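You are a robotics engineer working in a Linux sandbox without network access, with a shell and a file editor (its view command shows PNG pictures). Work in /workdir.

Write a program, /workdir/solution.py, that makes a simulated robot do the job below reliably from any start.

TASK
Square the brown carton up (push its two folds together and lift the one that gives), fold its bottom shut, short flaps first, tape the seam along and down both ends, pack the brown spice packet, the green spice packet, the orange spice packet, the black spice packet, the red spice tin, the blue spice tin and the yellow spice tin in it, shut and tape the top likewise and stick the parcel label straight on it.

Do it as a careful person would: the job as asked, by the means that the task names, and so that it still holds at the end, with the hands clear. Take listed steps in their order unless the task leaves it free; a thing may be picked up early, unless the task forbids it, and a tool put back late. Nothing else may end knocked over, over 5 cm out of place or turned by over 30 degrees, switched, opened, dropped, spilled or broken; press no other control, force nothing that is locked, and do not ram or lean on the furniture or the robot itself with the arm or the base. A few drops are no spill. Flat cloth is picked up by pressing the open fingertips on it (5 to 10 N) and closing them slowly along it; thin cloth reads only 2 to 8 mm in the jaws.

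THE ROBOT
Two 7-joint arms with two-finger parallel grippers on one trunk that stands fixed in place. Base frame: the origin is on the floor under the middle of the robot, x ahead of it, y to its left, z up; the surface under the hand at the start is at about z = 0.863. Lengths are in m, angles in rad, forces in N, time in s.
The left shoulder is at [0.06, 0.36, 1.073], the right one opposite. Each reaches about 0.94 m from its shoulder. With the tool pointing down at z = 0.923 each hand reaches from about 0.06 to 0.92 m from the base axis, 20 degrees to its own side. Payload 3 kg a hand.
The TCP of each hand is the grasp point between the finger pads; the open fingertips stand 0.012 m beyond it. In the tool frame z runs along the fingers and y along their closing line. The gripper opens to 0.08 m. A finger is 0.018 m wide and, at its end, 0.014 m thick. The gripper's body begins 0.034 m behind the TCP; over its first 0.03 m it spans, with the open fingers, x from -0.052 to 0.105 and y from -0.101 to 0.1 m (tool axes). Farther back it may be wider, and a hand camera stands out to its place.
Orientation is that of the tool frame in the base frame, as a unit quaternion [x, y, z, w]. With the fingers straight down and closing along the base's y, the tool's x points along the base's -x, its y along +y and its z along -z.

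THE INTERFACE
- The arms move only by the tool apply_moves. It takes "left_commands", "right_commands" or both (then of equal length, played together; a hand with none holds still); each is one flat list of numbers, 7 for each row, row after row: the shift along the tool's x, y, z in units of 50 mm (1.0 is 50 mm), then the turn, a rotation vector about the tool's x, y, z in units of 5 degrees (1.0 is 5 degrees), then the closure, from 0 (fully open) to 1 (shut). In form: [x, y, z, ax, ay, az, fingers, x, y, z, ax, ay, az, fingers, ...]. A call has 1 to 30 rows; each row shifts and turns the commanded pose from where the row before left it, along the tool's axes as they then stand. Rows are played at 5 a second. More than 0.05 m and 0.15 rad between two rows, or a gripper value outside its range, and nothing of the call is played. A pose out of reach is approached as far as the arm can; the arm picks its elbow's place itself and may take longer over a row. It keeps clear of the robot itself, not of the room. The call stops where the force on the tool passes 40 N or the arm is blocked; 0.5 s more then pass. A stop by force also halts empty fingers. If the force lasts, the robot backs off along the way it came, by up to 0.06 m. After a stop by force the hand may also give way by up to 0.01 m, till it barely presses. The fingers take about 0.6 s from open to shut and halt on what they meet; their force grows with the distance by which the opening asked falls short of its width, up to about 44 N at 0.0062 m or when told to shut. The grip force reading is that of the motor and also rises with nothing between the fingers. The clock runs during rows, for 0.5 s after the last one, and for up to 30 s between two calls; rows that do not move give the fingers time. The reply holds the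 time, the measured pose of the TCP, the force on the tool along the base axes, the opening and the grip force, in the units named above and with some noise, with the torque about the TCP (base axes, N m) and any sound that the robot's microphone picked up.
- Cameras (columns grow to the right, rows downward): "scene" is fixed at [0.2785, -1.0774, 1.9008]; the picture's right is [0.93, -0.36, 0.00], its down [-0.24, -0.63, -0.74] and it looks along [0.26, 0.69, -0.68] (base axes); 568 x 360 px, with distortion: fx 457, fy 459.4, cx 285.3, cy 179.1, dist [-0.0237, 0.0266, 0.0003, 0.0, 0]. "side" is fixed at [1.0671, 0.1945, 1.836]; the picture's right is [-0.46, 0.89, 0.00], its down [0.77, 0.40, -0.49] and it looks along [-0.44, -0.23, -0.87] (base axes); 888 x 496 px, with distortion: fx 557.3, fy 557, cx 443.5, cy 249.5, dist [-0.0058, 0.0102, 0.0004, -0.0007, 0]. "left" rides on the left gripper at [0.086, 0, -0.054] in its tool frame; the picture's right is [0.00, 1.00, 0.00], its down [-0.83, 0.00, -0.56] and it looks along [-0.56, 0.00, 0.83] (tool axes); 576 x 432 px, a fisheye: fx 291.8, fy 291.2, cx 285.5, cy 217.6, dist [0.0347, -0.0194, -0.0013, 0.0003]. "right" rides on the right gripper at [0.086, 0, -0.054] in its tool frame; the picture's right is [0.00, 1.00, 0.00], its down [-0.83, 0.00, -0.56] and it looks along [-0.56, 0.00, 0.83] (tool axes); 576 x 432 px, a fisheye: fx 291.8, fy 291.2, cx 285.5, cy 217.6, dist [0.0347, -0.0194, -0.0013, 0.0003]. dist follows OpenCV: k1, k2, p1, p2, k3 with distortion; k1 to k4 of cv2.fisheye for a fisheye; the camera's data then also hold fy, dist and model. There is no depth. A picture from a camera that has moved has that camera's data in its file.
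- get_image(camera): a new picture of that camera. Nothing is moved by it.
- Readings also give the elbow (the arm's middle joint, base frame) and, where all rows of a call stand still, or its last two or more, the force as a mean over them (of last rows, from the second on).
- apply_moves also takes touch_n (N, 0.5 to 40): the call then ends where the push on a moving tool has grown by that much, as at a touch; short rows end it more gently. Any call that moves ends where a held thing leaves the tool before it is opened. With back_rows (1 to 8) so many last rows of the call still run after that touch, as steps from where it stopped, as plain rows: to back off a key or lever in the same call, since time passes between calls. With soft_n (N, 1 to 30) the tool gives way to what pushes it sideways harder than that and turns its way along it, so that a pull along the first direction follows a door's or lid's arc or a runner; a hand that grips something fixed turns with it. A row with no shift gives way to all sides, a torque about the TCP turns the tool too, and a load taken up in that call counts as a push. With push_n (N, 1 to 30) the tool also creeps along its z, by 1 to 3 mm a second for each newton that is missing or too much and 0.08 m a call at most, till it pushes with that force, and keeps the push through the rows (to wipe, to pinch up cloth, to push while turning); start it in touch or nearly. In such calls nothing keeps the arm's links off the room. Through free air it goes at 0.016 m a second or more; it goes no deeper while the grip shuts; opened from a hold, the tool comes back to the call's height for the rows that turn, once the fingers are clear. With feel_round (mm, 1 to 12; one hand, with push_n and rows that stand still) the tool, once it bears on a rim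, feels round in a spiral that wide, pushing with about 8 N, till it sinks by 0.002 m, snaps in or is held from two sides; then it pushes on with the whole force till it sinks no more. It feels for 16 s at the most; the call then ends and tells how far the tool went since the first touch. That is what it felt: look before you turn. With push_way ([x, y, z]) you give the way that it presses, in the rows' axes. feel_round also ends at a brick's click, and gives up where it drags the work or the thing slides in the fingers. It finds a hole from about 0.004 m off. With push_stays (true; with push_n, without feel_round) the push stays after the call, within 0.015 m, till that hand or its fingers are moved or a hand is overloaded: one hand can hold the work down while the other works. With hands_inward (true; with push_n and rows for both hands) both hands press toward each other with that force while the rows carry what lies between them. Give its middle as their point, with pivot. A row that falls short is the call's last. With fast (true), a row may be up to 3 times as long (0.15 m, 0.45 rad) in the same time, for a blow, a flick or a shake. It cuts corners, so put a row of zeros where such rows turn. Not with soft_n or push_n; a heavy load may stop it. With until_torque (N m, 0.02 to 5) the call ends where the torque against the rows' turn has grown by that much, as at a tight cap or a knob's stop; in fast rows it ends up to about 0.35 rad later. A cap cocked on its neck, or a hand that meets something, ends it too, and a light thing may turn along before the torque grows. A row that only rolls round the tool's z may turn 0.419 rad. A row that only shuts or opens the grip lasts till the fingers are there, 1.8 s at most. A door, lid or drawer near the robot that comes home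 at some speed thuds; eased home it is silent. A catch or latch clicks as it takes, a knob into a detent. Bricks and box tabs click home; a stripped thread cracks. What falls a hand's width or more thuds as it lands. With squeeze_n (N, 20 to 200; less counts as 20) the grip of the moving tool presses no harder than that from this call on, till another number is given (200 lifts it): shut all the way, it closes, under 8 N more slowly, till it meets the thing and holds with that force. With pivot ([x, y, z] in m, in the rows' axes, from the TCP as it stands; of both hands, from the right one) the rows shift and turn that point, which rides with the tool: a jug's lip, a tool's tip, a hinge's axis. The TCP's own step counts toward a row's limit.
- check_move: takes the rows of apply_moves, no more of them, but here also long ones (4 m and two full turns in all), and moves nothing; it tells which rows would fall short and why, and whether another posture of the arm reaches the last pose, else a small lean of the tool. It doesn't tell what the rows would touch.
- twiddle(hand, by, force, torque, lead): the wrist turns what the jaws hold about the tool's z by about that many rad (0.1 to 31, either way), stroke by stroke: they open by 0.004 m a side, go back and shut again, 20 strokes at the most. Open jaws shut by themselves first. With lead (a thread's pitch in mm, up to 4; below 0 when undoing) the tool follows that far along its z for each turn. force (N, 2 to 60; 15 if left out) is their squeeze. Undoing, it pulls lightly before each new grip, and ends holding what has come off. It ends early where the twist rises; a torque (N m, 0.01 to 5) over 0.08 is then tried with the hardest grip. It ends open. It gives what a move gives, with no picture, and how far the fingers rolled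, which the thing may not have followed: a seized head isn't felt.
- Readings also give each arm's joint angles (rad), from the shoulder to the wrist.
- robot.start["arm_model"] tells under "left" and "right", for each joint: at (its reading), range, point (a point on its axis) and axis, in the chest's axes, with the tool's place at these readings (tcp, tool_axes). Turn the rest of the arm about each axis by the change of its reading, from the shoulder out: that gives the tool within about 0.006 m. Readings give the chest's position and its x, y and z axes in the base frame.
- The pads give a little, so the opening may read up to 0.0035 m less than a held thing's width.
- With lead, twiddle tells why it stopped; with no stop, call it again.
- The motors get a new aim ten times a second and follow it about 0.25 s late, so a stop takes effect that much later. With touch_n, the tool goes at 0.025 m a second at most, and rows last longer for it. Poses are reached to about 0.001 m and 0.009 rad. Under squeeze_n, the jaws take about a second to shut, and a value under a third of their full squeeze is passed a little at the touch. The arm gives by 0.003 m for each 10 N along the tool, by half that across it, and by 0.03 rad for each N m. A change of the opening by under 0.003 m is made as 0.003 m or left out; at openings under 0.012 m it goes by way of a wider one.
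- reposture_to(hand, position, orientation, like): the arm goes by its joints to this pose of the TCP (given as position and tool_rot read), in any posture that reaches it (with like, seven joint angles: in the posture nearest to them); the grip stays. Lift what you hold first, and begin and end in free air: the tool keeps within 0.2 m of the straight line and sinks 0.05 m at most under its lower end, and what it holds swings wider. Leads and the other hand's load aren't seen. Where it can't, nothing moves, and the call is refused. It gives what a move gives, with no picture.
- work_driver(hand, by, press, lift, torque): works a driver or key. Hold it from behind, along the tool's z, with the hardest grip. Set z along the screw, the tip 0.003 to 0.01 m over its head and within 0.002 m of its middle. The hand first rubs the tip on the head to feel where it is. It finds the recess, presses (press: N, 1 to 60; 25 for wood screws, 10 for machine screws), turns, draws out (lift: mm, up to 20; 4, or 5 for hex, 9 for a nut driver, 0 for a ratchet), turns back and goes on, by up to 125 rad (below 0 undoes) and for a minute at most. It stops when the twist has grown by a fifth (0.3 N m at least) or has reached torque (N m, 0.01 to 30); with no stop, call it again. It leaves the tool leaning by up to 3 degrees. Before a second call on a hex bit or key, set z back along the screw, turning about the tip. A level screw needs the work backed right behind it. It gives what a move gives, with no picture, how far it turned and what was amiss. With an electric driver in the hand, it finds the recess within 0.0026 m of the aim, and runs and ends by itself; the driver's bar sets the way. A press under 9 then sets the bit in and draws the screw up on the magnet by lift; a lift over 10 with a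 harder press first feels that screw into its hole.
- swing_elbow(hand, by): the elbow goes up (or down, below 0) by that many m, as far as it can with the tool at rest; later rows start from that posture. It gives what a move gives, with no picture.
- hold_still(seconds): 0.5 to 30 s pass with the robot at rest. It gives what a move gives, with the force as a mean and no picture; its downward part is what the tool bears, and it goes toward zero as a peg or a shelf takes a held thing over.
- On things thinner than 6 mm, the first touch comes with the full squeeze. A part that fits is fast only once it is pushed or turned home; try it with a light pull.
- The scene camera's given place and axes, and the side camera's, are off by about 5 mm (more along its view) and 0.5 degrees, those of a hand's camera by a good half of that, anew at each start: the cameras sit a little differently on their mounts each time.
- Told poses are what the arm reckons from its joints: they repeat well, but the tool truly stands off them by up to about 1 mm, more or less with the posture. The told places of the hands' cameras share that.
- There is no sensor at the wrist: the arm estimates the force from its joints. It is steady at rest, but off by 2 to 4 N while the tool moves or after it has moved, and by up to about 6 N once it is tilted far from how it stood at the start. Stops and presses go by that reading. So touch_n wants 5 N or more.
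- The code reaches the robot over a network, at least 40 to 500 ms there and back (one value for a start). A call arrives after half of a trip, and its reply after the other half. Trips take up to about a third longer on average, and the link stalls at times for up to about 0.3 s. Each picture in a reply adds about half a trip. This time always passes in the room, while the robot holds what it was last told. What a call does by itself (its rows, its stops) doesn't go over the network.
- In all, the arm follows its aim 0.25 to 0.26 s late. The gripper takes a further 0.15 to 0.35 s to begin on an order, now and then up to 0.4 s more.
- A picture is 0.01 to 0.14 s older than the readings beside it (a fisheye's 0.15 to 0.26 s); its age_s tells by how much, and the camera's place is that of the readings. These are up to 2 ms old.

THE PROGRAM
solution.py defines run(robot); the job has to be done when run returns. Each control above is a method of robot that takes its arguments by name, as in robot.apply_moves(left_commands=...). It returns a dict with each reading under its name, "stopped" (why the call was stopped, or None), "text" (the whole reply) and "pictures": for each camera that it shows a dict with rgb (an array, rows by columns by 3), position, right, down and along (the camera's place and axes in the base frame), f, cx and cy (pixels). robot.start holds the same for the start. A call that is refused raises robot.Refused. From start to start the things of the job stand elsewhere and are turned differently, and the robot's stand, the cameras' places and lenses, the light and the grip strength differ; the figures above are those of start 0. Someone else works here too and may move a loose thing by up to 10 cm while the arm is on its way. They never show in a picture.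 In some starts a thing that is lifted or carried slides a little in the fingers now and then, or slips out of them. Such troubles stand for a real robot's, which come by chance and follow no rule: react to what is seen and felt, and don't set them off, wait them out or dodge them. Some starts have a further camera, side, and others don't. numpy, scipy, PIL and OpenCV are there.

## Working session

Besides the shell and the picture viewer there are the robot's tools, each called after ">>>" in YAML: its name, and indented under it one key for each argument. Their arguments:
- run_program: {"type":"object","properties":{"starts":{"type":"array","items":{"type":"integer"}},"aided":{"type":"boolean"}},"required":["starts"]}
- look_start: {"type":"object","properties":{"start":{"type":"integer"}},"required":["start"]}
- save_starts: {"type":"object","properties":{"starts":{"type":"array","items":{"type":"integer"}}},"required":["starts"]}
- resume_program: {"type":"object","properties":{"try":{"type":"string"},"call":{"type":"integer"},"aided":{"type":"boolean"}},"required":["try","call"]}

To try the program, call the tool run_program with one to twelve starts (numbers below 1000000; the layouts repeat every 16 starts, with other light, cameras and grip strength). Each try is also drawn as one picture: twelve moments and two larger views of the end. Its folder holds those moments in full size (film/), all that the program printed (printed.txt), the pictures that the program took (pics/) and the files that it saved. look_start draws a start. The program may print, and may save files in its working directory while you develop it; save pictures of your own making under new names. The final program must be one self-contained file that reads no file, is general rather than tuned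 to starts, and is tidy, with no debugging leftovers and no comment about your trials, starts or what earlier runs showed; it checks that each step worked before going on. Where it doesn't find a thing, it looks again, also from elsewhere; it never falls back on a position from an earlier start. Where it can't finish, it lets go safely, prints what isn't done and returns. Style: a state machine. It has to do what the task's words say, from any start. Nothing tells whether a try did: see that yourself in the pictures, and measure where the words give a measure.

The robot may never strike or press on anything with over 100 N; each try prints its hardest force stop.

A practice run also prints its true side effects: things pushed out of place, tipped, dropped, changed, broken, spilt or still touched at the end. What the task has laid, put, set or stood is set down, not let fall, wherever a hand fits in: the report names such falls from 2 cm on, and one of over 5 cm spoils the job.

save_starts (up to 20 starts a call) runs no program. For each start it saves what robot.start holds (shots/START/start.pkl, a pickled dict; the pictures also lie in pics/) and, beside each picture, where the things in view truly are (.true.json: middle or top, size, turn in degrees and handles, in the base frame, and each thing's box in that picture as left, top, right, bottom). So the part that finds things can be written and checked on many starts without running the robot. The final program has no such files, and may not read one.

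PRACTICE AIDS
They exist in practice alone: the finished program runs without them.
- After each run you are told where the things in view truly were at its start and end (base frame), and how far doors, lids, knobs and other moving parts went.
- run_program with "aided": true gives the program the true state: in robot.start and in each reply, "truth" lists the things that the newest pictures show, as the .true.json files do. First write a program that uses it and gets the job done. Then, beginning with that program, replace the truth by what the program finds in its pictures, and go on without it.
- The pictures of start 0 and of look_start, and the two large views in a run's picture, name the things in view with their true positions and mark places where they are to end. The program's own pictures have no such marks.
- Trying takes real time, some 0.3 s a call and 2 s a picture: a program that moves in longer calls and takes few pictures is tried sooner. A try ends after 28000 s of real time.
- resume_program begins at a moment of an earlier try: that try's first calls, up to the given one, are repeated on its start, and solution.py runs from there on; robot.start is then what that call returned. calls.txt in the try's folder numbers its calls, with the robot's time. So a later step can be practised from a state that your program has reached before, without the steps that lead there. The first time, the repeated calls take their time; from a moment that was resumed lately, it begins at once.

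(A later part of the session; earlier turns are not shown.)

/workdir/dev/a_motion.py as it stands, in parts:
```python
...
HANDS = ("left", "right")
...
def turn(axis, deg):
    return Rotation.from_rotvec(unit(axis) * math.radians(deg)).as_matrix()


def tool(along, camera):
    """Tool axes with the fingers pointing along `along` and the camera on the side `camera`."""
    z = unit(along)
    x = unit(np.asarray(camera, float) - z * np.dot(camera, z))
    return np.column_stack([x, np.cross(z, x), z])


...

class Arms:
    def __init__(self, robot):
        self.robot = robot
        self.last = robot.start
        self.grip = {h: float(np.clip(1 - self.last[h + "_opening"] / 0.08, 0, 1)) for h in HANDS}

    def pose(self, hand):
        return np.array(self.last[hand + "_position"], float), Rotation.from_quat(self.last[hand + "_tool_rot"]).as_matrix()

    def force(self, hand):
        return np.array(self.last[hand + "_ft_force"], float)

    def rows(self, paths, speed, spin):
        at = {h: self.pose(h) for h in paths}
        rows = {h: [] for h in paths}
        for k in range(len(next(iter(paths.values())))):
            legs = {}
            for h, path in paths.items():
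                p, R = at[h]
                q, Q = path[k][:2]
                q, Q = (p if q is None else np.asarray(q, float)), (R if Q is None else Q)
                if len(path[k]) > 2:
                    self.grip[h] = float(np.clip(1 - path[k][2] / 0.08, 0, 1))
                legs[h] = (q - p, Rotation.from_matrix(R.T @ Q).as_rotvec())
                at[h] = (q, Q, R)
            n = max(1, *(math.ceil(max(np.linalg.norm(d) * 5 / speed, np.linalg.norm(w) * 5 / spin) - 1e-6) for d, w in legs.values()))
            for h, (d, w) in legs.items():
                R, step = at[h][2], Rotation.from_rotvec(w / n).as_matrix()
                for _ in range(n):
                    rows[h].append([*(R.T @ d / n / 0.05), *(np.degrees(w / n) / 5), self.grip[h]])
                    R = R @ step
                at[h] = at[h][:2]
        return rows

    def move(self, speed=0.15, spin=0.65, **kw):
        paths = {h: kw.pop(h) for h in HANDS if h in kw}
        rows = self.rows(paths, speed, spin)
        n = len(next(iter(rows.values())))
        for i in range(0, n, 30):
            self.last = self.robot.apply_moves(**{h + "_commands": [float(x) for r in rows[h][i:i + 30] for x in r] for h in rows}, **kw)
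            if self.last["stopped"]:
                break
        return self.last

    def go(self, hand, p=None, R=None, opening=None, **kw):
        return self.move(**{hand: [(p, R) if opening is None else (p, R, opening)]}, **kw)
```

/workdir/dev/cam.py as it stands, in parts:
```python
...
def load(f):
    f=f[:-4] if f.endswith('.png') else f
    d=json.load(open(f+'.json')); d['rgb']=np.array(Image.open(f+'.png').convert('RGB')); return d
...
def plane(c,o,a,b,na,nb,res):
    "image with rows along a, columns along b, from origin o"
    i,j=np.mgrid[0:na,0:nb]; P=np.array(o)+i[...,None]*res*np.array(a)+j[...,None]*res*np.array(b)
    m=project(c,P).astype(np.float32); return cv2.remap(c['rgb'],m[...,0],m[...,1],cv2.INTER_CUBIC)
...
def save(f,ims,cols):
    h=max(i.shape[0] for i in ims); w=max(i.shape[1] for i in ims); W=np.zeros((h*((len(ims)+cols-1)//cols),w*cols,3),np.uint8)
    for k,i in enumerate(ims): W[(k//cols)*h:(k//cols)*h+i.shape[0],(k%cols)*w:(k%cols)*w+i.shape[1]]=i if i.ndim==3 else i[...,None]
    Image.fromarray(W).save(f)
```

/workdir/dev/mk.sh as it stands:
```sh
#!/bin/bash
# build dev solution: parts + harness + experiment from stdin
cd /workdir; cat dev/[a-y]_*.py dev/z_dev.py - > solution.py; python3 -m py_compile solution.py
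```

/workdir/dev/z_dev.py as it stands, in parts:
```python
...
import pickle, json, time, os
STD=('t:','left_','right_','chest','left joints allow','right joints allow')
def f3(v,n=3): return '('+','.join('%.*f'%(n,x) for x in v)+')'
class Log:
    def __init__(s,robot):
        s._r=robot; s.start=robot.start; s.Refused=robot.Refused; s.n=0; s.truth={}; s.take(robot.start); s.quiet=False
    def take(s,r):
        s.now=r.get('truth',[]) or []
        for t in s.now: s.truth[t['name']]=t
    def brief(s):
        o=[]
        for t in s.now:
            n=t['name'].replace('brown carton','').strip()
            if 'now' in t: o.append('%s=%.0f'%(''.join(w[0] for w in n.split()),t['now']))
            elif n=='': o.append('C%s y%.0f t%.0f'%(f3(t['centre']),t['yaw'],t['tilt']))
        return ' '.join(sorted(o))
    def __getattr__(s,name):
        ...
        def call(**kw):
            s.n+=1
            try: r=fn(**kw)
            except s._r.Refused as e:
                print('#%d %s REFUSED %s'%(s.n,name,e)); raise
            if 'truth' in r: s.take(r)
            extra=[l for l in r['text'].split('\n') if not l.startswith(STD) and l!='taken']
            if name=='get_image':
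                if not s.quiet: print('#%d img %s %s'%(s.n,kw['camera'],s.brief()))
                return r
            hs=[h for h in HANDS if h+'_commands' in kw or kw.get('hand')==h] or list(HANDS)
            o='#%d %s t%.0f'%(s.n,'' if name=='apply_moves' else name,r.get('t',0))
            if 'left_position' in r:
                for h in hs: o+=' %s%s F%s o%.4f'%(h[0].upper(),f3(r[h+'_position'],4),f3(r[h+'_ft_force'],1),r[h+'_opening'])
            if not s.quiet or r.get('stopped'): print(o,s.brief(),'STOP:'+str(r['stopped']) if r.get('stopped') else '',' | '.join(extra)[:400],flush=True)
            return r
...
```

View /workdir/v/a.png

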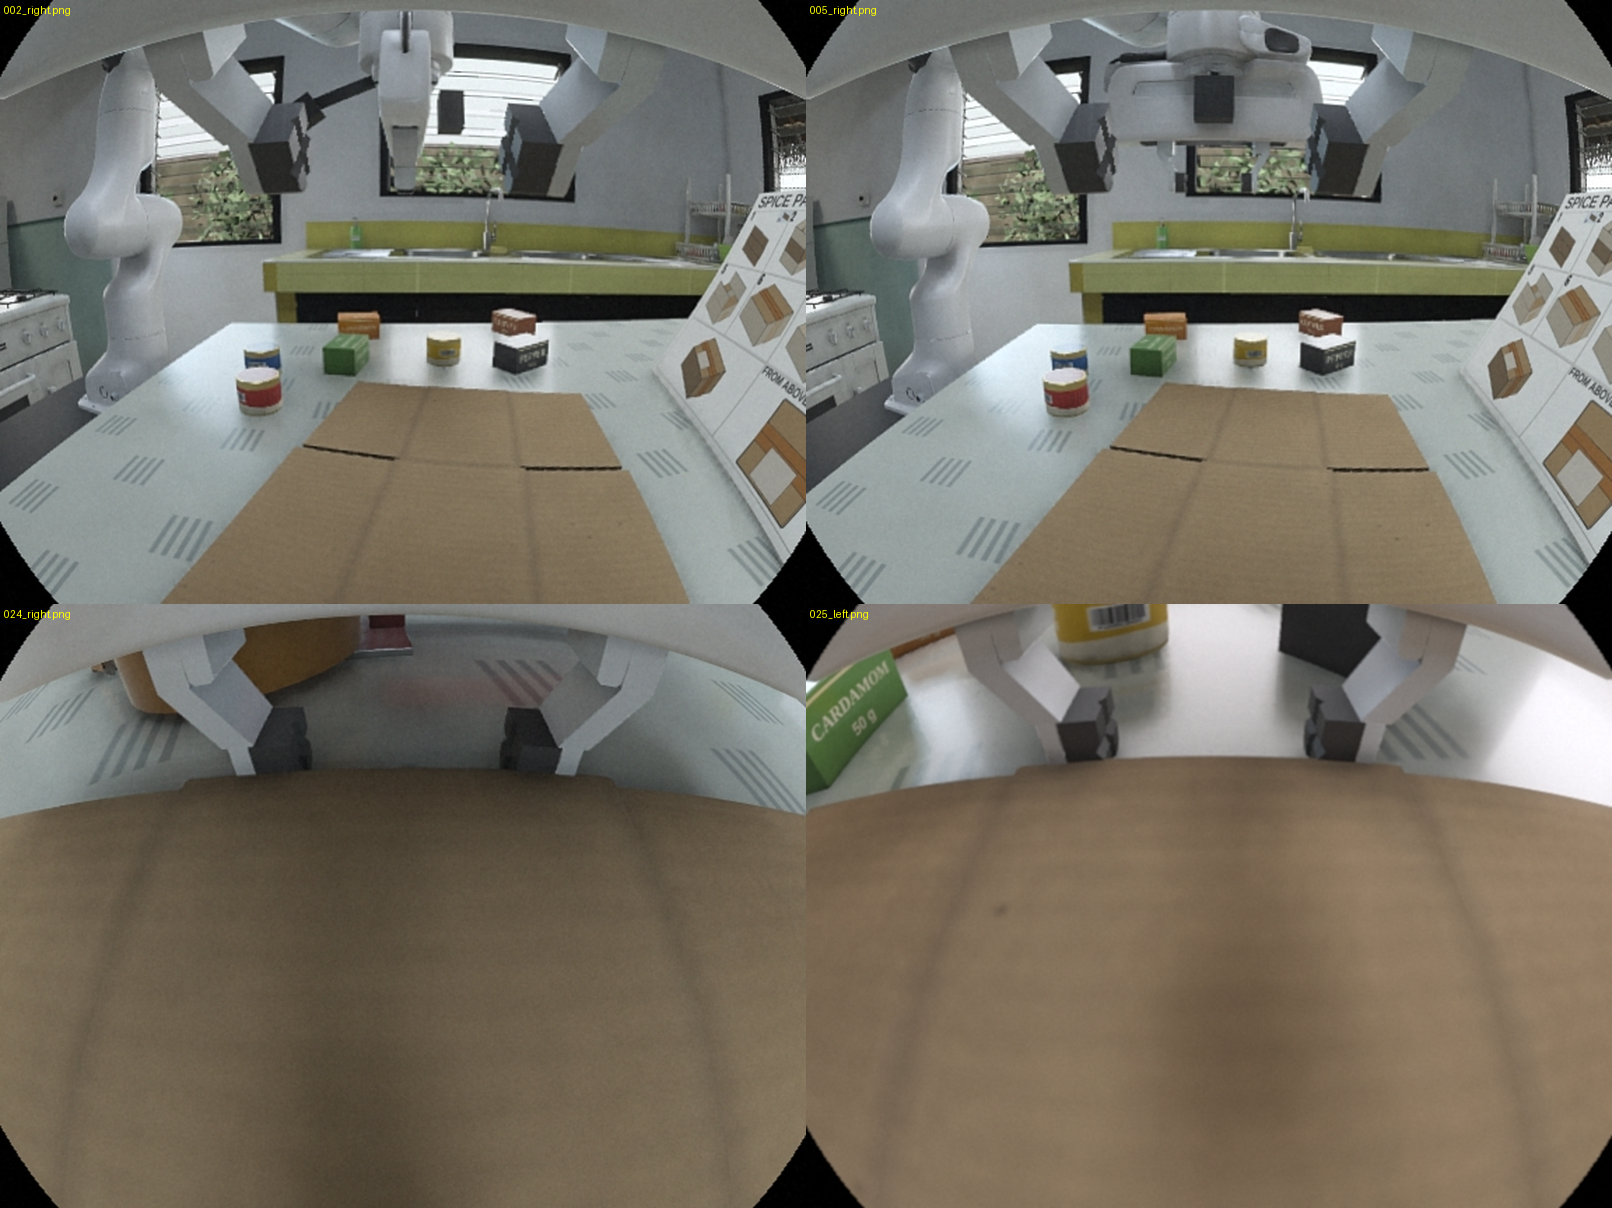

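```bash
cd /workdir/dev; python3 - <<'E'
from cam import *
P='../runs/004_start12/pics/'
ims=[]
for f in ('002_right','005_right'):
    c=load(P+f); res=0.0004
    im=plane(c,[0.55-0.14,0.12,1.10+0.16],[0,0,-1],[1,0,0],int(0.19/res),int(0.28/res),res).copy()
    o=im.copy()
    for k in range(-14,15,2):
        u=int((k*0.01+0.14)/res); cv2.line(o,(u,0),(u,999),(0,255,255),1); cv2.putText(im,str(k),(u,10),0,0.4,(255,0,0));cv2.putText(o,str(k),(u,10),0,0.4,(255,0,0))
    for k in range(-2,17,2):
        u=int((0.16-k*0.01)/res); cv2.line(o,(0,u),(999,u),(0,255,255),1); cv2.putText(im,str(k),(0,u),0,0.4,(255,0,0));cv2.putText(o,str(k),(0,u),0,0.4,(255,0,0))
    ims.append(cv2.addWeighted(im,0.7,o,0.3,0))
save('../v/a.png',ims,2)
E
cd /workdir; python3 - <<'E'
s=open('dev/a_motion.py').read()
s=s[:s.index('class Arms')]+'''class Arms:
    """Plays paths of poses on one or both hands and keeps track of what they were last told."""

    def __init__(self, robot):
        self.robot = robot
        self.last = robot.start
        self.grip = {h: float(np.clip(1 - self.last[h + "_opening"] / 0.08, 0, 1)) for h in HANDS}
        self.aim = {h: self.pose(h) for h in HANDS}

    def pose(self, hand):
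        return np.array(self.last[hand + "_position"], float), Rotation.from_quat(self.last[hand + "_tool_rot"]).as_matrix()

    def force(self, hand):
        return np.array(self.last[hand + "_ft_force"], float)

    def opening(self, hand):
        return self.last[hand + "_opening"]

    def rows(self, paths, speed, spin):
        rows = {h: [] for h in paths}
        for k in range(len(next(iter(paths.values())))):
            legs = {}
            for h, path in paths.items():
                p, R = self.aim[h]
                q, Q = path[k][:2]
                q, Q = (p if q is None else np.asarray(q, float)), (R if Q is None else Q)
                if len(path[k]) > 2 and path[k][2] is not None:
                    self.grip[h] = float(np.clip(1 - path[k][2] / 0.08, 0, 1))
                legs[h] = (R, q - p, Rotation.from_matrix(R.T @ Q).as_rotvec())
                self.aim[h] = (q, Q)
            n = max(1, *(math.ceil(max(np.linalg.norm(d) / speed, np.linalg.norm(w) / spin) * 5 - 1e-6) for _, d, w in legs.values()))
            for h, (R, d, w) in legs.items():
                step = Rotation.from_rotvec(w / n).as_matrix()
                for _ in range(n):
                    rows[h].append([*(R.T @ d / n / 0.05), *(np.degrees(w / n) / 5), self.grip[h]])
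                    R = R @ step
        return rows

    def move(self, speed=0.15, spin=0.65, **kw):
        paths = {h: kw.pop(h) for h in HANDS if h in kw}
        rows = self.rows(paths, speed, spin)
        n = len(next(iter(rows.values())))
        for i in range(0, n, 30):
            self.last = self.robot.apply_moves(**{h + "_commands": [float(x) for r in rows[h][i:i + 30] for x in r] for h in rows}, **kw)
            if self.last["stopped"]:
                break
        for h in rows:
            if self.last["stopped"] or "push_n" in kw or np.linalg.norm(self.pose(h)[0] - self.aim[h][0]) > 0.015:
                self.aim[h] = self.pose(h)
        return self.last

    def go(self, hand, p=None, R=None, opening=None, **kw):
        return self.move(**{hand: [(p, R, opening)]}, **kw)
'''
open('dev/a_motion.py','w').write(s)
s=open('dev/z_dev.py').read()
s=s.replace("l!='taken']","l!='taken' and l!=r.get('stopped')]").replace("str(r['stopped'])","str(r['stopped'])[:110]")
open('dev/z_dev.py','w').write(s)
E
dev/mk.sh <<'E'
def run(robot):
    r=Log(robot); a=Arms(r); T=0.863
    c=r.truth['brown carton']; yaw=c['yaw']; e=turn(Z,yaw)@X; f=np.cross(Z,e)
    p,R=a.pose('right')
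    def at(th): 
        t=math.radians(th); return p+0.171*((math.cos(t)-math.cos(0.035))*e+(math.sin(t)-math.sin(0.035))*Z)
    last=2
    for th in (5,9,15,25,40,55,70,80,90):
        a.move(right=[(at(x),R) for x in np.linspace(last,th,4)[1:]],speed=0.03); last=th; print(th,a.force('left'))
    r.get_image(camera='scene'); r.get_image(camera='side')
    for th in (100,110,120,130):
        a.move(right=[(at(x)+0.012*Z*0,R) for x in np.linspace(last,th,4)[1:]],speed=0.03); last=th; print(th,a.force('left'))
    r.get_image(camera='scene')
    for th in (120,110,100,90,80,70,60,50):
        a.move(right=[(at(x),R) for x in np.linspace(last,th,4)[1:]],speed=0.03); last=th; print(th,a.force('left'))
    a.go('right',a.aim['right'][0]+0.1*Z)
    r.hold_still(seconds=5);r.hold_still(seconds=20)
    r.get_image(camera='scene')
E
```

```text
(no output)
```

>>> resume_program:
  try: "runs/004_start12"
  call: 22
  aided: true

```text
start 12: the program ran to its end; ended at 93 s after 28 calls; force stops 1, the hardest at 42 N; side effects: none; picture: runs/005_start12/film.png
truly, at the start (base frame, m): brown carton middle [0.602, 0.064, 0.865], turned -101.0 degrees; spice packet middle [0.744, 0.444, 0.882], turned 120.0 degrees; brown carton inside top [0.558, 0.072, 0.951], turned -101.0 degrees; spice packet middle [0.47, 0.273, 0.882], turned -100.0 degrees; spice packet middle [0.468, 0.425, 0.882], turned 10.0 degrees; spice packet middle [0.712, 0.275, 0.882], turned -146.0 degrees; spice tin middle [0.392, 0.135, 0.882], turned -170.0 degrees; spice tin middle [0.362, 0.234, 0.882], turned -122.0 degrees; spice tin middle [0.604, 0.298, 0.882], turned -111.0 degrees; parcel label middle [0.671, -0.505, 0.938], turned -93.0 degrees; brown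 carton back top flap middle [0.663, -0.12, 0.875], turned to 0.0 degrees (shut 90.0, open 0.0); brown carton back wall middle [0.571, -0.103, 0.875], turned to 178.0 degrees (shut 90.0, open 0.0); brown carton right top flap middle [0.653, -0.154, 0.868], turned to -0.0 degrees (shut 90.0, open 0.0); brown carton front top flap middle [0.694, 0.047, 0.865], turned to 0.0 degrees (shut 90.0, open 0.0); brown carton back bottom flap middle [0.479, -0.086, 0.875], turned to 0.0 degrees (shut 90.0, open 0.0); brown carton left top flap middle [0.697, 0.082, 0.872], turned to 0.0 degrees (shut 90.0, open 0.0)
truly, at the end (base frame, m): brown carton middle [0.607, 0.082, 0.865], turned -101.0 degrees; spice packet middle [0.744, 0.444, 0.882], turned 120.0 degrees; brown carton inside top [0.563, 0.091, 0.952], turned -101.0 degrees; spice packet middle [0.47, 0.273, 0.882], turned -100.0 degrees; spice packet middle [0.468, 0.425, 0.882], turned 10.0 degrees; spice packet middle [0.712, 0.275, 0.882], turned -146.0 degrees; spice tin middle [0.392, 0.135, 0.882], turned -170.0 degrees; spice tin middle [0.362, 0.234, 0.882], turned -122.0 degrees; spice tin middle [0.604, 0.298, 0.882], turned -111.0 degrees; parcel label middle [0.671, -0.505, 0.938], turned -93.0 degrees; brown carton left wall middle [0.614, 0.117, 0.872], turned to 2.0 degrees (shut 90.0, open 0.0); brown carton left bottom flap middle [0.526, 0.134, 0.871], turned to 0.3 degrees (shut 90.0, open 0.0); brown carton left top flap middle [0.702, 0.1, 0.871], turned to 0.3 degrees (shut 90.0, open 0.0); brown carton front bottom flap middle [0.515, 0.1, 0.865], turned to -0.0 degrees (shut 90.0, open 0.0); brown carton front top flap middle [0.699, 0.065, 0.865], turned to -0.0 degrees (shut 90.0, open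 0.0); brown carton back wall middle [0.575, -0.085, 0.875], turned to 178.0 degrees (shut 90.0, open 0.0)
truly, parts that move: brown carton back top flap turns from 90 (shut) to 0 (open) degrees: 0 at the start, 0 to 0 on the way, 0 at the end; brown carton back wall turns from 90 (shut) to 0 (open) degrees: 178 at the start, 178 to 178 on the way, 178 at the end; brown carton right top flap turns from 90 (shut) to 0 (open) degrees: -0 at the start, -0 to -0 on the way, -0 at the end; brown carton front top flap turns from 90 (shut) to 0 (open) degrees: 0 at the start, 0 to 0 on the way, -0 at the end; brown carton back bottom flap turns from 90 (shut) to 0 (open) degrees: 0 at the start, 0 to 0 on the way, 0 at the end; brown carton left top flap turns from 90 (shut) to 0 (open) degrees: 0 at the start, 0 to 0.3 on the way, 0.3 at the end; brown carton left bottom flap turns from 90 (shut) to 0 (open) degrees: 0 at the start, 0 to 0.3 on the way, 0.3 at the end; brown carton left wall turns from 90 (shut) to 0 (open) degrees: 2 at the start, 2 to 2 on the way, 2 at the end
2  stops so far: 1, the hardest at 42 N
120 [-1.1 -0.5 -2.1]
#15  t52 R(0.6001,0.0529,1.0023) F(0.4,0.4,-1.2) o0.0500 C(0.607,0.082,0.865) y-101 t0 bw=178 fbf=-0 ftf=-0 lbf=0 ltf=0 lw=2  stops so far: 1, the hardest at 42 N
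130 [-1.1 -0.4 -2. ]
#16 img scene C(0.607,0.082,0.865) y-101 t0 bw=178 fbf=-0 ftf=-0 lbf=0 ltf=0 lw=2
#17  t53 R(0.5954,0.0295,1.0200) F(-0.8,1.1,-0.3) o0.0500 C(0.607,0.082,0.865) y-101 t0 bw=178 fbf=-0 ftf=-0 lbf=0 ltf=0 lw=2  stops so far: 1, the hardest at 42 N
120 [-1.2 -0.6 -1.9]
#18  t55 R(0.5905,0.0025,1.0324) F(-0.8,0.7,-1.8) o0.0500 C(0.607,0.082,0.865) y-101 t0 bw=178 fbf=-0 ftf=-0 lbf=0 ltf=0 lw=2  stops so far: 1, the hardest at 42 N
110 [-0.9 -0.3 -2.1]
#19  t57 R(0.5843,-0.0257,1.0404) F(-2.2,0.5,0.3) o0.0500 C(0.607,0.082,0.865) y-101 t0 bw=178 fbf=-0 ftf=-0 lbf=0 ltf=0 lw=2  stops so far: 1, the hardest at 42 N
100 [-1.1 -0.3 -2. ]
#20  t59 R(0.5783,-0.0548,1.0425) F(-2.8,2.1,-1.1) o0.0500 C(0.607,0.082,0.865) y-101 t0 bw=178 fbf=-0 ftf=-0 lbf=0 ltf=0 lw=2  stops so far: 1, the hardest at 42 N
90 [-1.  -0.5 -1.9]
#21  t60 R(0.5729,-0.0846,1.0399) F(0.3,1.1,-1.2) o0.0500 C(0.607,0.082,0.865) y-101 t0 bw=178 fbf=-0 ftf=-0 lbf=0 ltf=0 lw=2  stops so far: 1, the hardest at 42 N
80 [-0.8 -0.4 -2.5]
#22  t62 R(0.5670,-0.1123,1.0329) F(-1.6,0.9,-0.7) o0.0500 C(0.607,0.082,0.865) y-101 t0 bw=178 fbf=-0 ftf=-0 lbf=0 ltf=0 lw=2  stops so far: 1, the hardest at 42 N
70 [-1.1 -0.2 -2.6]
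#23  t64 R(0.5624,-0.1389,1.0195) F(-1.6,1.4,-1.7) o0.0500 C(0.607,0.082,0.865) y-101 t0 bw=178 fbf=-0 ftf=-0 lbf=0 ltf=0 lw=2  stops so far: 1, the hardest at 42 N
60 [-1.2 -0.2 -2.6]
#24  t66 R(0.5575,-0.1624,1.0029) F(-0.3,1.3,-3.1) o0.0500 C(0.607,0.082,0.865) y-101 t0 bw=178 fbf=-0 ftf=-0 lbf=0 ltf=0 lw=2  stops so far: 1, the hardest at 42 N
50 [-1.6 -0.4 -2.8]
#25  t67 R(0.5577,-0.1635,1.1025) F(0.7,1.5,-0.1) o0.0500 C(0.607,0.082,0.865) y-101 t0 bw=178 fbf=-0 ftf=-0 lbf=0 ltf=0 lw=2  stops so far: 1, the hardest at 42 N
#26 hold_still t73 L(0.6310,0.2103,0.8762) F(-1.3,-0.7,-2.7) o0.0500 R(0.5580,-0.1633,1.1024) F(0.1,1.4,-0.2) o0.0500 C(0.607,0.082,0.865) y-101 t0 bw=178 fbf=-0 ftf=-0 lbf=0 ltf=0 lw=2  stops so far: 1, the hardest at 42 N
#27 hold_still t93 L(0.6310,0.2103,0.8762) F(-1.1,-0.7,-2.6) o0.0500 R(0.5580,-0.1633,1.1024) F(0.3,1.6,-0.1) o0.0500 C(0.607,0.082,0.865) y-101 t0 bw=178 fbf=-0 ftf=-0 lbf=0 ltf=0 lw=2  stops so far: 1, the hardest at 42 N
#28 img scene C(0.607,0.082,0.865) y-101 t0 bw=178 fbf=-0 ftf=-0 lbf=0 ltf=0 lw=2
```

View /workdir/v/a.png

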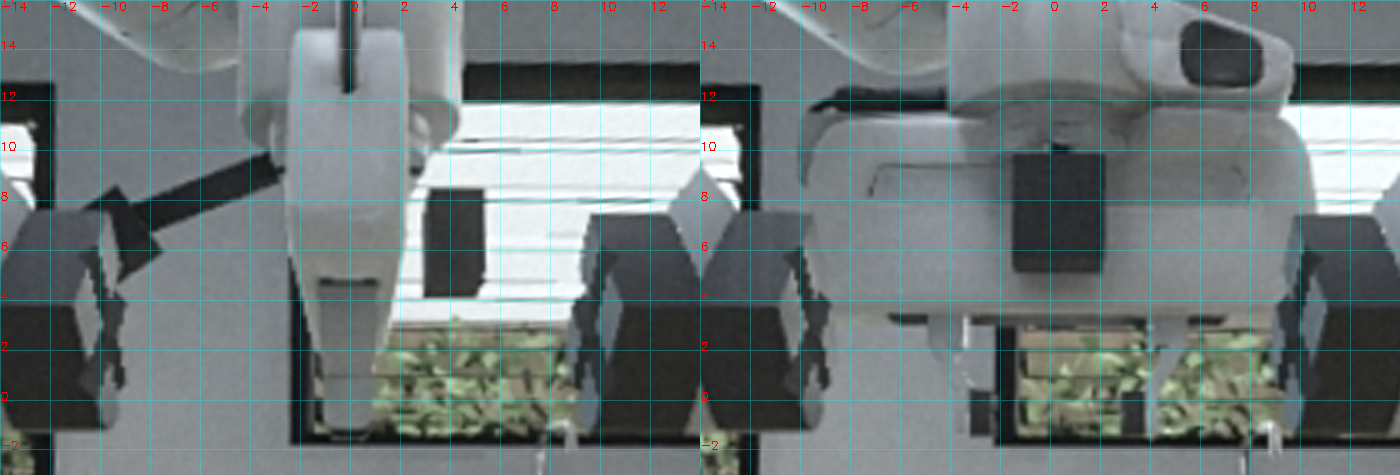

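```bash
cd /workdir; head -14 runs/005_start12/printed.txt | cut -c1-250
python3 - <<'E'
s=open('dev/z_dev.py').read()
s=s.replace("class Log:","LOGF=open('log.txt','w')\ndef log(*a,**k): print(*a,file=LOGF,flush=True)\nclass Log:").replace("print('#","log('#").replace("print(o,","log(o,").replace("STD=('t:',","STD=('t:','stops so far',")
open('dev/z_dev.py','w').write(s)
E
```

```text
#1  t29 R(0.5464,-0.2212,0.8856) F(-4.1,-6.7,-2.3) o0.0500 C(0.604,0.072,0.867) y-101 t1 bw=178 lbf=0 ltf=0 lw=2 rtf=-0  
5 [ 1.4  8.8 -1.3]
#2  t30 R(0.5467,-0.2204,0.8970) F(-3.1,-8.8,-0.8) o0.0500 C(0.605,0.072,0.870) y-101 t3 bw=178 lbf=0 ltf=0 lw=2 rtf=-0  
9 [ 0.9  9.4 -0.9]
#3  t32 R(0.5472,-0.2176,0.9146) F(-3.9,-12.7,0.0) o0.0500 C(0.605,0.073,0.875) y-101 t5 bw=178 lbf=0 ltf=0 lw=2 rtf=-0  
15 [ 2.5 12.1 -0.7]
#4  t33 R(0.5489,-0.2102,0.9434) F(-4.4,-21.9,1.7) o0.0500 C(0.606,0.078,0.884) y-101 t9 bw=178 lbf=0 ltf=0 lw=2 rtf=-0  
25 [ 3.9 18.6 -1.6]
#5  t36 R(0.5533,-0.1957,0.9763) F(-2.2,0.6,-0.6) o0.0500 C(0.607,0.082,0.865) y-101 t0 bw=178 fbf=-0 ftf=-0 lbf=0 ltf=0 lw=2 STOP:stopped in row 9 (right hand): the force on the tool passed its limit at 42 N (the readings are from after the stops so
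40 [-1.  -0.5 -2.3]
#6  t38 R(0.5596,-0.1511,1.0113) F(-1.9,0.8,-1.8) o0.0500 C(0.607,0.082,0.865) y-101 t0 bw=178 fbf=-0 ftf=-0 lbf=0 ltf=0 lw=2  stops so far: 1, the hardest at 42 N
55 [-1.3 -0.6 -1.8]
#7  t41 R(0.5673,-0.1122,1.0323) F(-1.2,2.3,-0.4) o0.0500 C(0.607,0.082,0.865) y-101 t0 bw=178 fbf=-0 ftf=-0 lbf=0 ltf=0 lw=2  stops so far: 1, the hardest at 42 N
70 [-1.2 -0.5 -1.8]
```

```bash
cd /workdir; sed -i "s/'%s=%.0f'/'%s=%.1f'/" dev/z_dev.py; dev/mk.sh <<'E'
def run(robot):
    r=Log(robot); a=Arms(r); T=0.863
    c=r.truth['brown carton']; yaw=c['yaw']; e=turn(Z,yaw)@X; f=np.cross(Z,e)
    p,R=a.pose('right'); q,Q=a.pose('left')
    for k in range(1,6):
        a.move(left=[(q+0.001*k*e,Q)],right=[(p-0.001*k*e,R)],speed=0.01)
        if abs(a.force('right')@e)>27: break
    for j in range(1,9):
        a.move(left=[(q+0.001*k*e+0.001*j*Z,Q)],right=[(p-0.001*k*e+0.001*j*Z,R)],speed=0.01)
    for i in range(1,12):
        a.move(left=[(q+(0.001*k+0.0005*i)*e+0.001*j*Z,Q)],right=[(p-(0.001*k+0.0005*i)*e+0.001*j*Z,R)],speed=0.01)
        if abs(a.force('right')@e)>35: break
    r.get_image(camera='right')
E
```

```text
(no output)
```

>>> resume_program:
  try: "runs/004_start12"
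  call: 22
  aided: true

```text
start 12: the program ran to its end; ended at 47 s after 25 calls; force stops 0; side effects: parcel is still touched; parcel right is still touched; parcel back is still touched; parcel left is still touched; picture: runs/006_start12/film.png
truly, at the start (base frame, m): brown carton middle [0.602, 0.064, 0.865], turned -101.0 degrees; spice packet middle [0.744, 0.444, 0.882], turned 120.0 degrees; brown carton inside top [0.558, 0.072, 0.951], turned -101.0 degrees; spice packet middle [0.47, 0.273, 0.882], turned -100.0 degrees; spice packet middle [0.468, 0.425, 0.882], turned 10.0 degrees; spice packet middle [0.712, 0.275, 0.882], turned -146.0 degrees; spice tin middle [0.392, 0.135, 0.882], turned -170.0 degrees; spice tin middle [0.362, 0.234, 0.882], turned -122.0 degrees; spice tin middle [0.604, 0.298, 0.882], turned -111.0 degrees; parcel label middle [0.671, -0.505, 0.938], turned -93.0 degrees; brown carton back top flap middle [0.663, -0.12, 0.875], turned to 0.0 degrees (shut 90.0, open 0.0); brown carton back wall middle [0.571, -0.103, 0.875], turned to 178.0 degrees (shut 90.0, open 0.0); brown carton right top flap middle [0.653, -0.154, 0.868], turned to -0.0 degrees (shut 90.0, open 0.0); brown carton front top flap middle [0.694, 0.047, 0.865], turned to 0.0 degrees (shut 90.0, open 0.0); brown carton back bottom flap middle [0.479, -0.086, 0.875], turned to 0.0 degrees (shut 90.0, open 0.0); brown carton left top flap middle [0.697, 0.082, 0.872], turned to 0.0 degrees (shut 90.0, open 0.0)
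truly, at the end (base frame, m): brown carton middle [0.607, 0.073, 0.868], turned -101.0 degrees; spice packet middle [0.744, 0.444, 0.882], turned 120.0 degrees; brown carton inside top [0.562, 0.078, 0.955], turned -101.0 degrees; spice packet middle [0.47, 0.273, 0.882], turned -100.0 degrees; spice packet middle [0.468, 0.425, 0.882], turned 10.0 degrees; spice packet middle [0.712, 0.275, 0.882], turned -146.0 degrees; spice tin middle [0.392, 0.135, 0.882], turned -170.0 degrees; spice tin middle [0.362, 0.234, 0.882], turned -122.0 degrees; spice tin middle [0.604, 0.298, 0.882], turned -111.0 degrees; parcel label middle [0.671, -0.505, 0.938], turned -93.0 degrees; brown carton left wall middle [0.613, 0.107, 0.882], turned to 5.7 degrees (shut 90.0, open 0.0); red tape gun middle [0.564, -0.337, 0.892], turned -4.0 degrees; brown carton left bottom flap middle [0.525, 0.124, 0.882], turned to 0.0 degrees (shut 90.0, open 0.0); brown carton back wall middle [0.575, -0.094, 0.884], turned to 174.3 degrees (shut 90.0, open 0.0); brown carton left top flap middle [0.701, 0.09, 0.882], turned to 0.0 degrees (shut 90.0, open 0.0); brown carton right top flap middle [0.657, -0.146, 0.871], turned to -0.0 degrees (shut 90.0, open 0.0)
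truly, parts that move: brown carton back top flap turns from 90 (shut) to 0 (open) degrees: 0 at the start, 0 to 0 on the way, 0 at the end; brown carton back wall turns from 90 (shut) to 0 (open) degrees: 178 at the start, 174.1 to 178 on the way, 174.3 at the end; brown carton right top flap turns from 90 (shut) to 0 (open) degrees: -0 at the start, -0 to -0 on the way, -0 at the end; brown carton front top flap turns from 90 (shut) to 0 (open) degrees: 0 at the start, 0 to 0 on the way, 0 at the end; brown carton back bottom flap turns from 90 (shut) to 0 (open) degrees: 0 at the start, 0 to 0 on the way, 0 at the end; brown carton left top flap turns from 90 (shut) to 0 (open) degrees: 0 at the start, 0 to 0 on the way, 0 at the end; brown carton left wall turns from 90 (shut) to 0 (open) degrees: 2 at the start, 2 to 5.9 on the way, 5.7 at the end; brown carton left bottom flap turns from 90 (shut) to 0 (open) degrees: 0 at the start, 0 to 0 on the way, 0 at the end
```

```bash
cd /workdir; cat > dev/last.sh <<'E'
#!/bin/bash
ls -d /workdir/runs/* | sort | tail -1
E
chmod +x dev/last.sh; cat $(dev/last.sh)/log.txt | cut -c1-220
```

```text
#1  t29 L(0.6286,0.1979,0.8767) F(1.4,8.6,-0.1) o0.0500 R(0.5461,-0.2216,0.8770) F(-2.9,-11.0,-0.4) o0.0500 C(0.604,0.072,0.865) y-101 t0 bw=178.0 lbf=0.0 ltf=0.0 lw=2.0 rtf=-0.0  
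#2  t30 L(0.6288,0.1981,0.8770) F(2.6,13.2,-0.1) o0.0500 R(0.5468,-0.2211,0.8767) F(-2.7,-14.0,0.1) o0.0500 C(0.604,0.072,0.865) y-101 t0 bw=178.0 lbf=0.0 ltf=0.0 lw=2.0 rtf=-0.0  
#3  t30 L(0.6290,0.1981,0.8767) F(2.7,15.3,0.6) o0.0500 R(0.5467,-0.2210,0.8770) F(-3.3,-16.9,1.2) o0.0500 C(0.604,0.072,0.865) y-101 t0 bw=178.0 lbf=0.0 ltf=0.0 lw=2.0 rtf=-0.0  
#4  t31 L(0.6287,0.1986,0.8769) F(2.7,18.2,-0.4) o0.0500 R(0.5473,-0.2207,0.8766) F(-5.2,-19.2,1.4) o0.0500 C(0.605,0.072,0.866) y-101 t0 bw=178.0 lbf=0.0 ltf=0.0 lw=2.0 rtf=-0.0  
#5  t32 L(0.6291,0.1986,0.8762) F(3.0,19.5,-0.3) o0.0500 R(0.5472,-0.2206,0.8771) F(-4.7,-18.8,2.0) o0.0500 C(0.606,0.072,0.865) y-101 t0 bw=178.0 lbf=0.0 ltf=0.0 lw=2.0 rtf=-0.0  
#6  t33 L(0.6282,0.1987,0.8770) F(4.0,19.1,-1.2) o0.0500 R(0.5471,-0.2207,0.8769) F(-4.1,-18.8,0.4) o0.0500 C(0.606,0.072,0.865) y-101 t0 bw=178.0 lbf=0.0 ltf=0.0 lw=2.0 rtf=-0.0  
#7  t33 L(0.6284,0.1990,0.8774) F(3.6,19.7,-2.2) o0.0500 R(0.5473,-0.2204,0.8779) F(-4.6,-19.6,-1.1) o0.0500 C(0.606,0.072,0.865) y-101 t0 bw=177.7 lbf=0.0 ltf=0.0 lw=2.3 rtf=-0.0  
#8  t34 L(0.6286,0.1984,0.8790) F(3.6,19.7,-2.3) o0.0500 R(0.5473,-0.2209,0.8784) F(-4.3,-19.9,-0.7) o0.0500 C(0.606,0.072,0.866) y-101 t1 bw=177.1 lbf=0.0 ltf=0.0 lw=2.9 rtf=-0.0  
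#9  t35 L(0.6288,0.1987,0.8794) F(3.2,19.1,-2.4) o0.0500 R(0.5472,-0.2205,0.8797) F(-3.7,-18.8,-1.4) o0.0500 C(0.606,0.072,0.866) y-101 t1 bw=176.8 lbf=0.0 ltf=0.0 lw=3.2 rtf=-0.0  
#10  t36 L(0.6290,0.1985,0.8810) F(2.9,19.1,-2.7) o0.0500 R(0.5475,-0.2203,0.8812) F(-4.0,-18.4,-1.1) o0.0500 C(0.606,0.072,0.867) y-101 t1 bw=175.8 lbf=0.0 ltf=0.0 lw=4.2 rtf=-0.0  
#11  t36 L(0.6285,0.1985,0.8817) F(3.3,19.4,-2.7) o0.0500 R(0.5474,-0.2204,0.8816) F(-4.5,-18.7,-1.3) o0.0500 C(0.606,0.072,0.867) y-101 t1 bw=175.5 lbf=0.0 ltf=0.0 lw=4.5 rtf=-0.0  
#12  t37 L(0.6287,0.1983,0.8824) F(3.3,19.0,-2.6) o0.0500 R(0.5472,-0.2206,0.8830) F(-4.7,-19.9,-1.5) o0.0500 C(0.606,0.072,0.868) y-101 t1 bw=174.9 lbf=0.0 ltf=0.0 lw=5.1 rtf=-0.0  
#13  t38 L(0.6290,0.1984,0.8840) F(3.4,19.1,-2.3) o0.0500 R(0.5473,-0.2202,0.8834) F(-5.0,-19.5,-1.3) o0.0500 C(0.606,0.072,0.868) y-101 t2 bw=174.4 lbf=0.0 ltf=0.0 lw=5.7 rtf=-0.0  
#14  t39 L(0.6290,0.1982,0.8841) F(3.3,19.3,-2.4) o0.0500 R(0.5472,-0.2204,0.8840) F(-5.1,-20.0,-1.1) o0.0500 C(0.606,0.072,0.868) y-101 t2 bw=174.2 lbf=0.0 ltf=0.0 lw=5.8 rtf=-0.0  
#15  t40 L(0.6287,0.1984,0.8837) F(3.5,21.0,-2.2) o0.0500 R(0.5471,-0.2203,0.8838) F(-5.1,-22.4,0.3) o0.0500 C(0.606,0.072,0.868) y-101 t2 bw=174.3 lbf=0.0 ltf=0.0 lw=5.7 rtf=-0.0  
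#16  t40 L(0.6290,0.1992,0.8840) F(4.1,22.1,-2.1) o0.0500 R(0.5480,-0.2198,0.8839) F(-5.6,-22.3,1.0) o0.0500 C(0.606,0.073,0.868) y-101 t2 bw=174.2 lbf=0.0 ltf=0.0 lw=5.8 rtf=-0.0  
#17  t41 L(0.6295,0.1988,0.8842) F(4.3,24.1,-2.1) o0.0500 R(0.5481,-0.2201,0.8838) F(-6.0,-23.0,0.0) o0.0500 C(0.607,0.072,0.869) y-101 t2 bw=174.1 lbf=0.0 ltf=0.0 lw=5.9 rtf=-0.0  
#18  t42 L(0.6292,0.1987,0.8837) F(4.3,24.9,-1.8) o0.0500 R(0.5481,-0.2203,0.8839) F(-6.3,-23.2,0.5) o0.0500 C(0.606,0.072,0.868) y-101 t2 bw=174.2 lbf=0.0 ltf=0.0 lw=5.8 rtf=-0.0  
#19  t43 L(0.6292,0.1990,0.8835) F(4.4,25.7,-2.2) o0.0500 R(0.5480,-0.2199,0.8835) F(-6.9,-25.4,0.1) o0.0500 C(0.606,0.073,0.868) y-101 t2 bw=174.4 lbf=0.0 ltf=0.0 lw=5.6 rtf=-0.0  
#20  t43 L(0.6292,0.1989,0.8839) F(4.6,26.9,-2.1) o0.0500 R(0.5480,-0.2200,0.8835) F(-7.2,-26.0,0.2) o0.0500 C(0.606,0.073,0.868) y-101 t2 bw=174.3 lbf=0.0 ltf=0.0 lw=5.7 rtf=-0.0  
#21  t44 L(0.6294,0.1992,0.8840) F(4.7,27.6,-1.9) o0.0500 R(0.5479,-0.2196,0.8835) F(-6.7,-27.9,0.3) o0.0500 C(0.607,0.073,0.868) y-101 t2 bw=174.3 lbf=0.0 ltf=0.0 lw=5.7 rtf=-0.0  
#22  t45 L(0.6295,0.1992,0.8836) F(4.8,28.9,-1.7) o0.0500 R(0.5479,-0.2196,0.8836) F(-7.0,-28.0,0.5) o0.0500 C(0.607,0.073,0.868) y-101 t2 bw=174.3 lbf=0.0 ltf=0.0 lw=5.7 rtf=-0.0  
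#23  t46 L(0.6290,0.1990,0.8842) F(5.3,30.1,-1.8) o0.0500 R(0.5488,-0.2198,0.8837) F(-7.6,-30.2,-0.5) o0.0500 C(0.607,0.073,0.868) y-101 t2 bw=174.2 lbf=0.0 ltf=0.0 lw=5.8 rtf=-0.0  
#24  t46 L(0.6290,0.1990,0.8842) F(5.4,30.6,-1.6) o0.0500 R(0.5488,-0.2198,0.8835) F(-7.8,-30.8,-0.4) o0.0500 C(0.607,0.073,0.868) y-101 t2 bw=174.3 lbf=0.0 ltf=0.0 lw=5.7 rtf=-0.0  
#25 img right C(0.607,0.073,0.868) y-101 t2 bw=174.3 lbf=0.0 ltf=0.0 lw=5.7 rtf=-0.0
```

```bash
cd /workdir
dev/mk.sh <<'E'
def run(robot):
    r=Log(robot); a=Arms(r); T=0.863
    c=r.truth['brown carton']; yaw=c['yaw']; e=turn(Z,yaw)@X; f=np.cross(Z,e)
    C=np.array(c['centre']); C[2]=T
    Lf=C-0.12*e; Rf=C+0.29*e
    RL=tool(-Z,-e); RR=turn(f,-6)@tool(-Z,e)
    a.move(left=[(Lf-0.02*e+0.15*Z,RL,0.05),(Lf-0.02*e+0.05*Z,RL)],right=[(Rf+0.02*e+0.15*Z,RR,0.05),(Rf+0.02*e+0.05*Z,RR)])
    a.move(left=[(Lf-0.02*e+0.0135*Z,RL)],right=[(Rf+0.02*e+0.015*Z,RR)],speed=0.05)
    r.get_image(camera='scene')
    pl=Lf-0.002*e+0.0135*Z; pr=Rf+0.002*e+0.015*Z
    a.move(left=[(pl,RL)],right=[(pr,RR)],speed=0.02)
    for j in (0.003,0.006,0.009):
        a.move(left=[(pl+j*Z,RL)],right=[(pr+j*Z,RR)],speed=0.01)
    a.move(left=[(pl+0.009*Z,RL)],right=[(pr+0.02*Z,RR)],speed=0.02)
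    a.move(left=[(pl+0.004*Z,RL)],right=[(pr+0.04*Z,RR)],speed=0.02)
    a.move(left=[(pl+0.002*Z,RL)],right=[(pr+0.06*Z,RR)],speed=0.02)
    def at(th):
        t=math.radians(th); return pl+(0.009+0.2395+0.171*math.cos(t)+0.0035*math.sin(t)+0.009)*e+(0.171*math.sin(t)-0.006)*Z
    a.move(left=[(pl+0.002*Z,RL)],right=[(at(28),RR)],speed=0.03)
    for th in (35,45,55,62):
        a.move(left=[(pl+0.002*Z,turn(f,-min(17,max(0,th-40)))@RL)],right=[(at(th),RR)],speed=0.04)
    r.get_image(camera='scene'); r.get_image(camera='left'); r.get_image(camera='right')
    for th in (55,45,35,25):
        a.move(right=[(at(th),RR)],speed=0.04)
    r.hold_still(seconds=10)
    r.get_image(camera='scene')
E
```

```text
(no output)
```

>>> run_program:
  starts: [12]
  aided: true

```text
start 12: the program ran to its end; ended at 37 s after 24 calls; force stops 0; side effects: parcel is still touched; parcel right is still touched; parcel left is still touched; picture: runs/007_start12/film.png
truly, at the start (base frame, m): brown carton middle [0.602, 0.064, 0.865], turned -101.0 degrees; spice packet middle [0.744, 0.444, 0.882], turned 120.0 degrees; brown carton inside top [0.558, 0.072, 0.951], turned -101.0 degrees; spice packet middle [0.47, 0.273, 0.882], turned -100.0 degrees; spice packet middle [0.468, 0.425, 0.882], turned 10.0 degrees; spice packet middle [0.712, 0.275, 0.882], turned -146.0 degrees; spice tin middle [0.392, 0.135, 0.882], turned -170.0 degrees; spice tin middle [0.362, 0.234, 0.882], turned -122.0 degrees; spice tin middle [0.604, 0.298, 0.882], turned -111.0 degrees; parcel label middle [0.671, -0.505, 0.938], turned -93.0 degrees; brown carton back top flap middle [0.663, -0.12, 0.875], turned to 0.0 degrees (shut 90.0, open 0.0); brown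 carton back wall middle [0.571, -0.103, 0.875], turned to 178.0 degrees (shut 90.0, open 0.0); brown carton right top flap middle [0.653, -0.154, 0.868], turned to -0.0 degrees (shut 90.0, open 0.0); brown carton front top flap middle [0.694, 0.047, 0.865], turned to 0.0 degrees (shut 90.0, open 0.0); brown carton back bottom flap middle [0.479, -0.086, 0.875], turned to 0.0 degrees (shut 90.0, open 0.0); brown carton left top flap middle [0.697, 0.082, 0.872], turned to 0.0 degrees (shut 90.0, open 0.0)
truly, at the end (base frame, m): brown carton middle [0.601, 0.054, 0.867], turned -101.0 degrees; spice packet middle [0.744, 0.444, 0.882], turned 120.0 degrees; brown carton inside top [0.557, 0.061, 0.954], turned -101.0 degrees; spice packet middle [0.47, 0.273, 0.882], turned -100.0 degrees; spice packet middle [0.468, 0.425, 0.882], turned 10.0 degrees; spice packet middle [0.712, 0.275, 0.882], turned -146.0 degrees; spice tin middle [0.392, 0.135, 0.882], turned -170.0 degrees; spice tin middle [0.362, 0.234, 0.882], turned -122.0 degrees; spice tin middle [0.604, 0.298, 0.882], turned -111.0 degrees; parcel label middle [0.671, -0.505, 0.938], turned -93.0 degrees; brown carton left wall middle [0.609, 0.098, 0.91], turned to 27.0 degrees (shut 90.0, open 0.0); brown carton right wall middle [0.564, -0.14, 0.902], turned to 27.0 degrees (shut 90.0, open 0.0); red tape gun middle [0.564, -0.334, 0.892], turned -3.0 degrees; brown carton left top flap middle [0.698, 0.081, 0.91], turned to 0.0 degrees (shut 90.0, open 0.0); brown carton right bottom flap middle [0.476, -0.123, 0.902], turned to -0.0 degrees (shut 90.0, open 0.0); brown carton left bottom flap middle [0.521, 0.114, 0.91], turned to 0.0 degrees (shut 90.0, open 0.0)
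truly, parts that move: brown carton back top flap turns from 90 (shut) to 0 (open) degrees: 0 at the start, 0 to 0 on the way, 0 at the end; brown carton back wall turns from 90 (shut) to 0 (open) degrees: 178 at the start, 116.3 to 178 on the way, 143.4 at the end; brown carton right top flap turns from 90 (shut) to 0 (open) degrees: -0 at the start, -0 to -0 on the way, -0 at the end; brown carton front top flap turns from 90 (shut) to 0 (open) degrees: 0 at the start, 0 to 0 on the way, 0 at the end; brown carton back bottom flap turns from 90 (shut) to 0 (open) degrees: 0 at the start, 0 to 0 on the way, 0 at the end; brown carton left top flap turns from 90 (shut) to 0 (open) degrees: 0 at the start, 0 to 0 on the way, 0 at the end; brown carton left wall turns from 90 (shut) to 0 (open) degrees: 2 at the start, 2 to 63.7 on the way, 27 at the end; brown carton left bottom flap turns from 90 (shut) to 0 (open) degrees: 0 at the start, 0 to 0 on the way, 0 at the end
```

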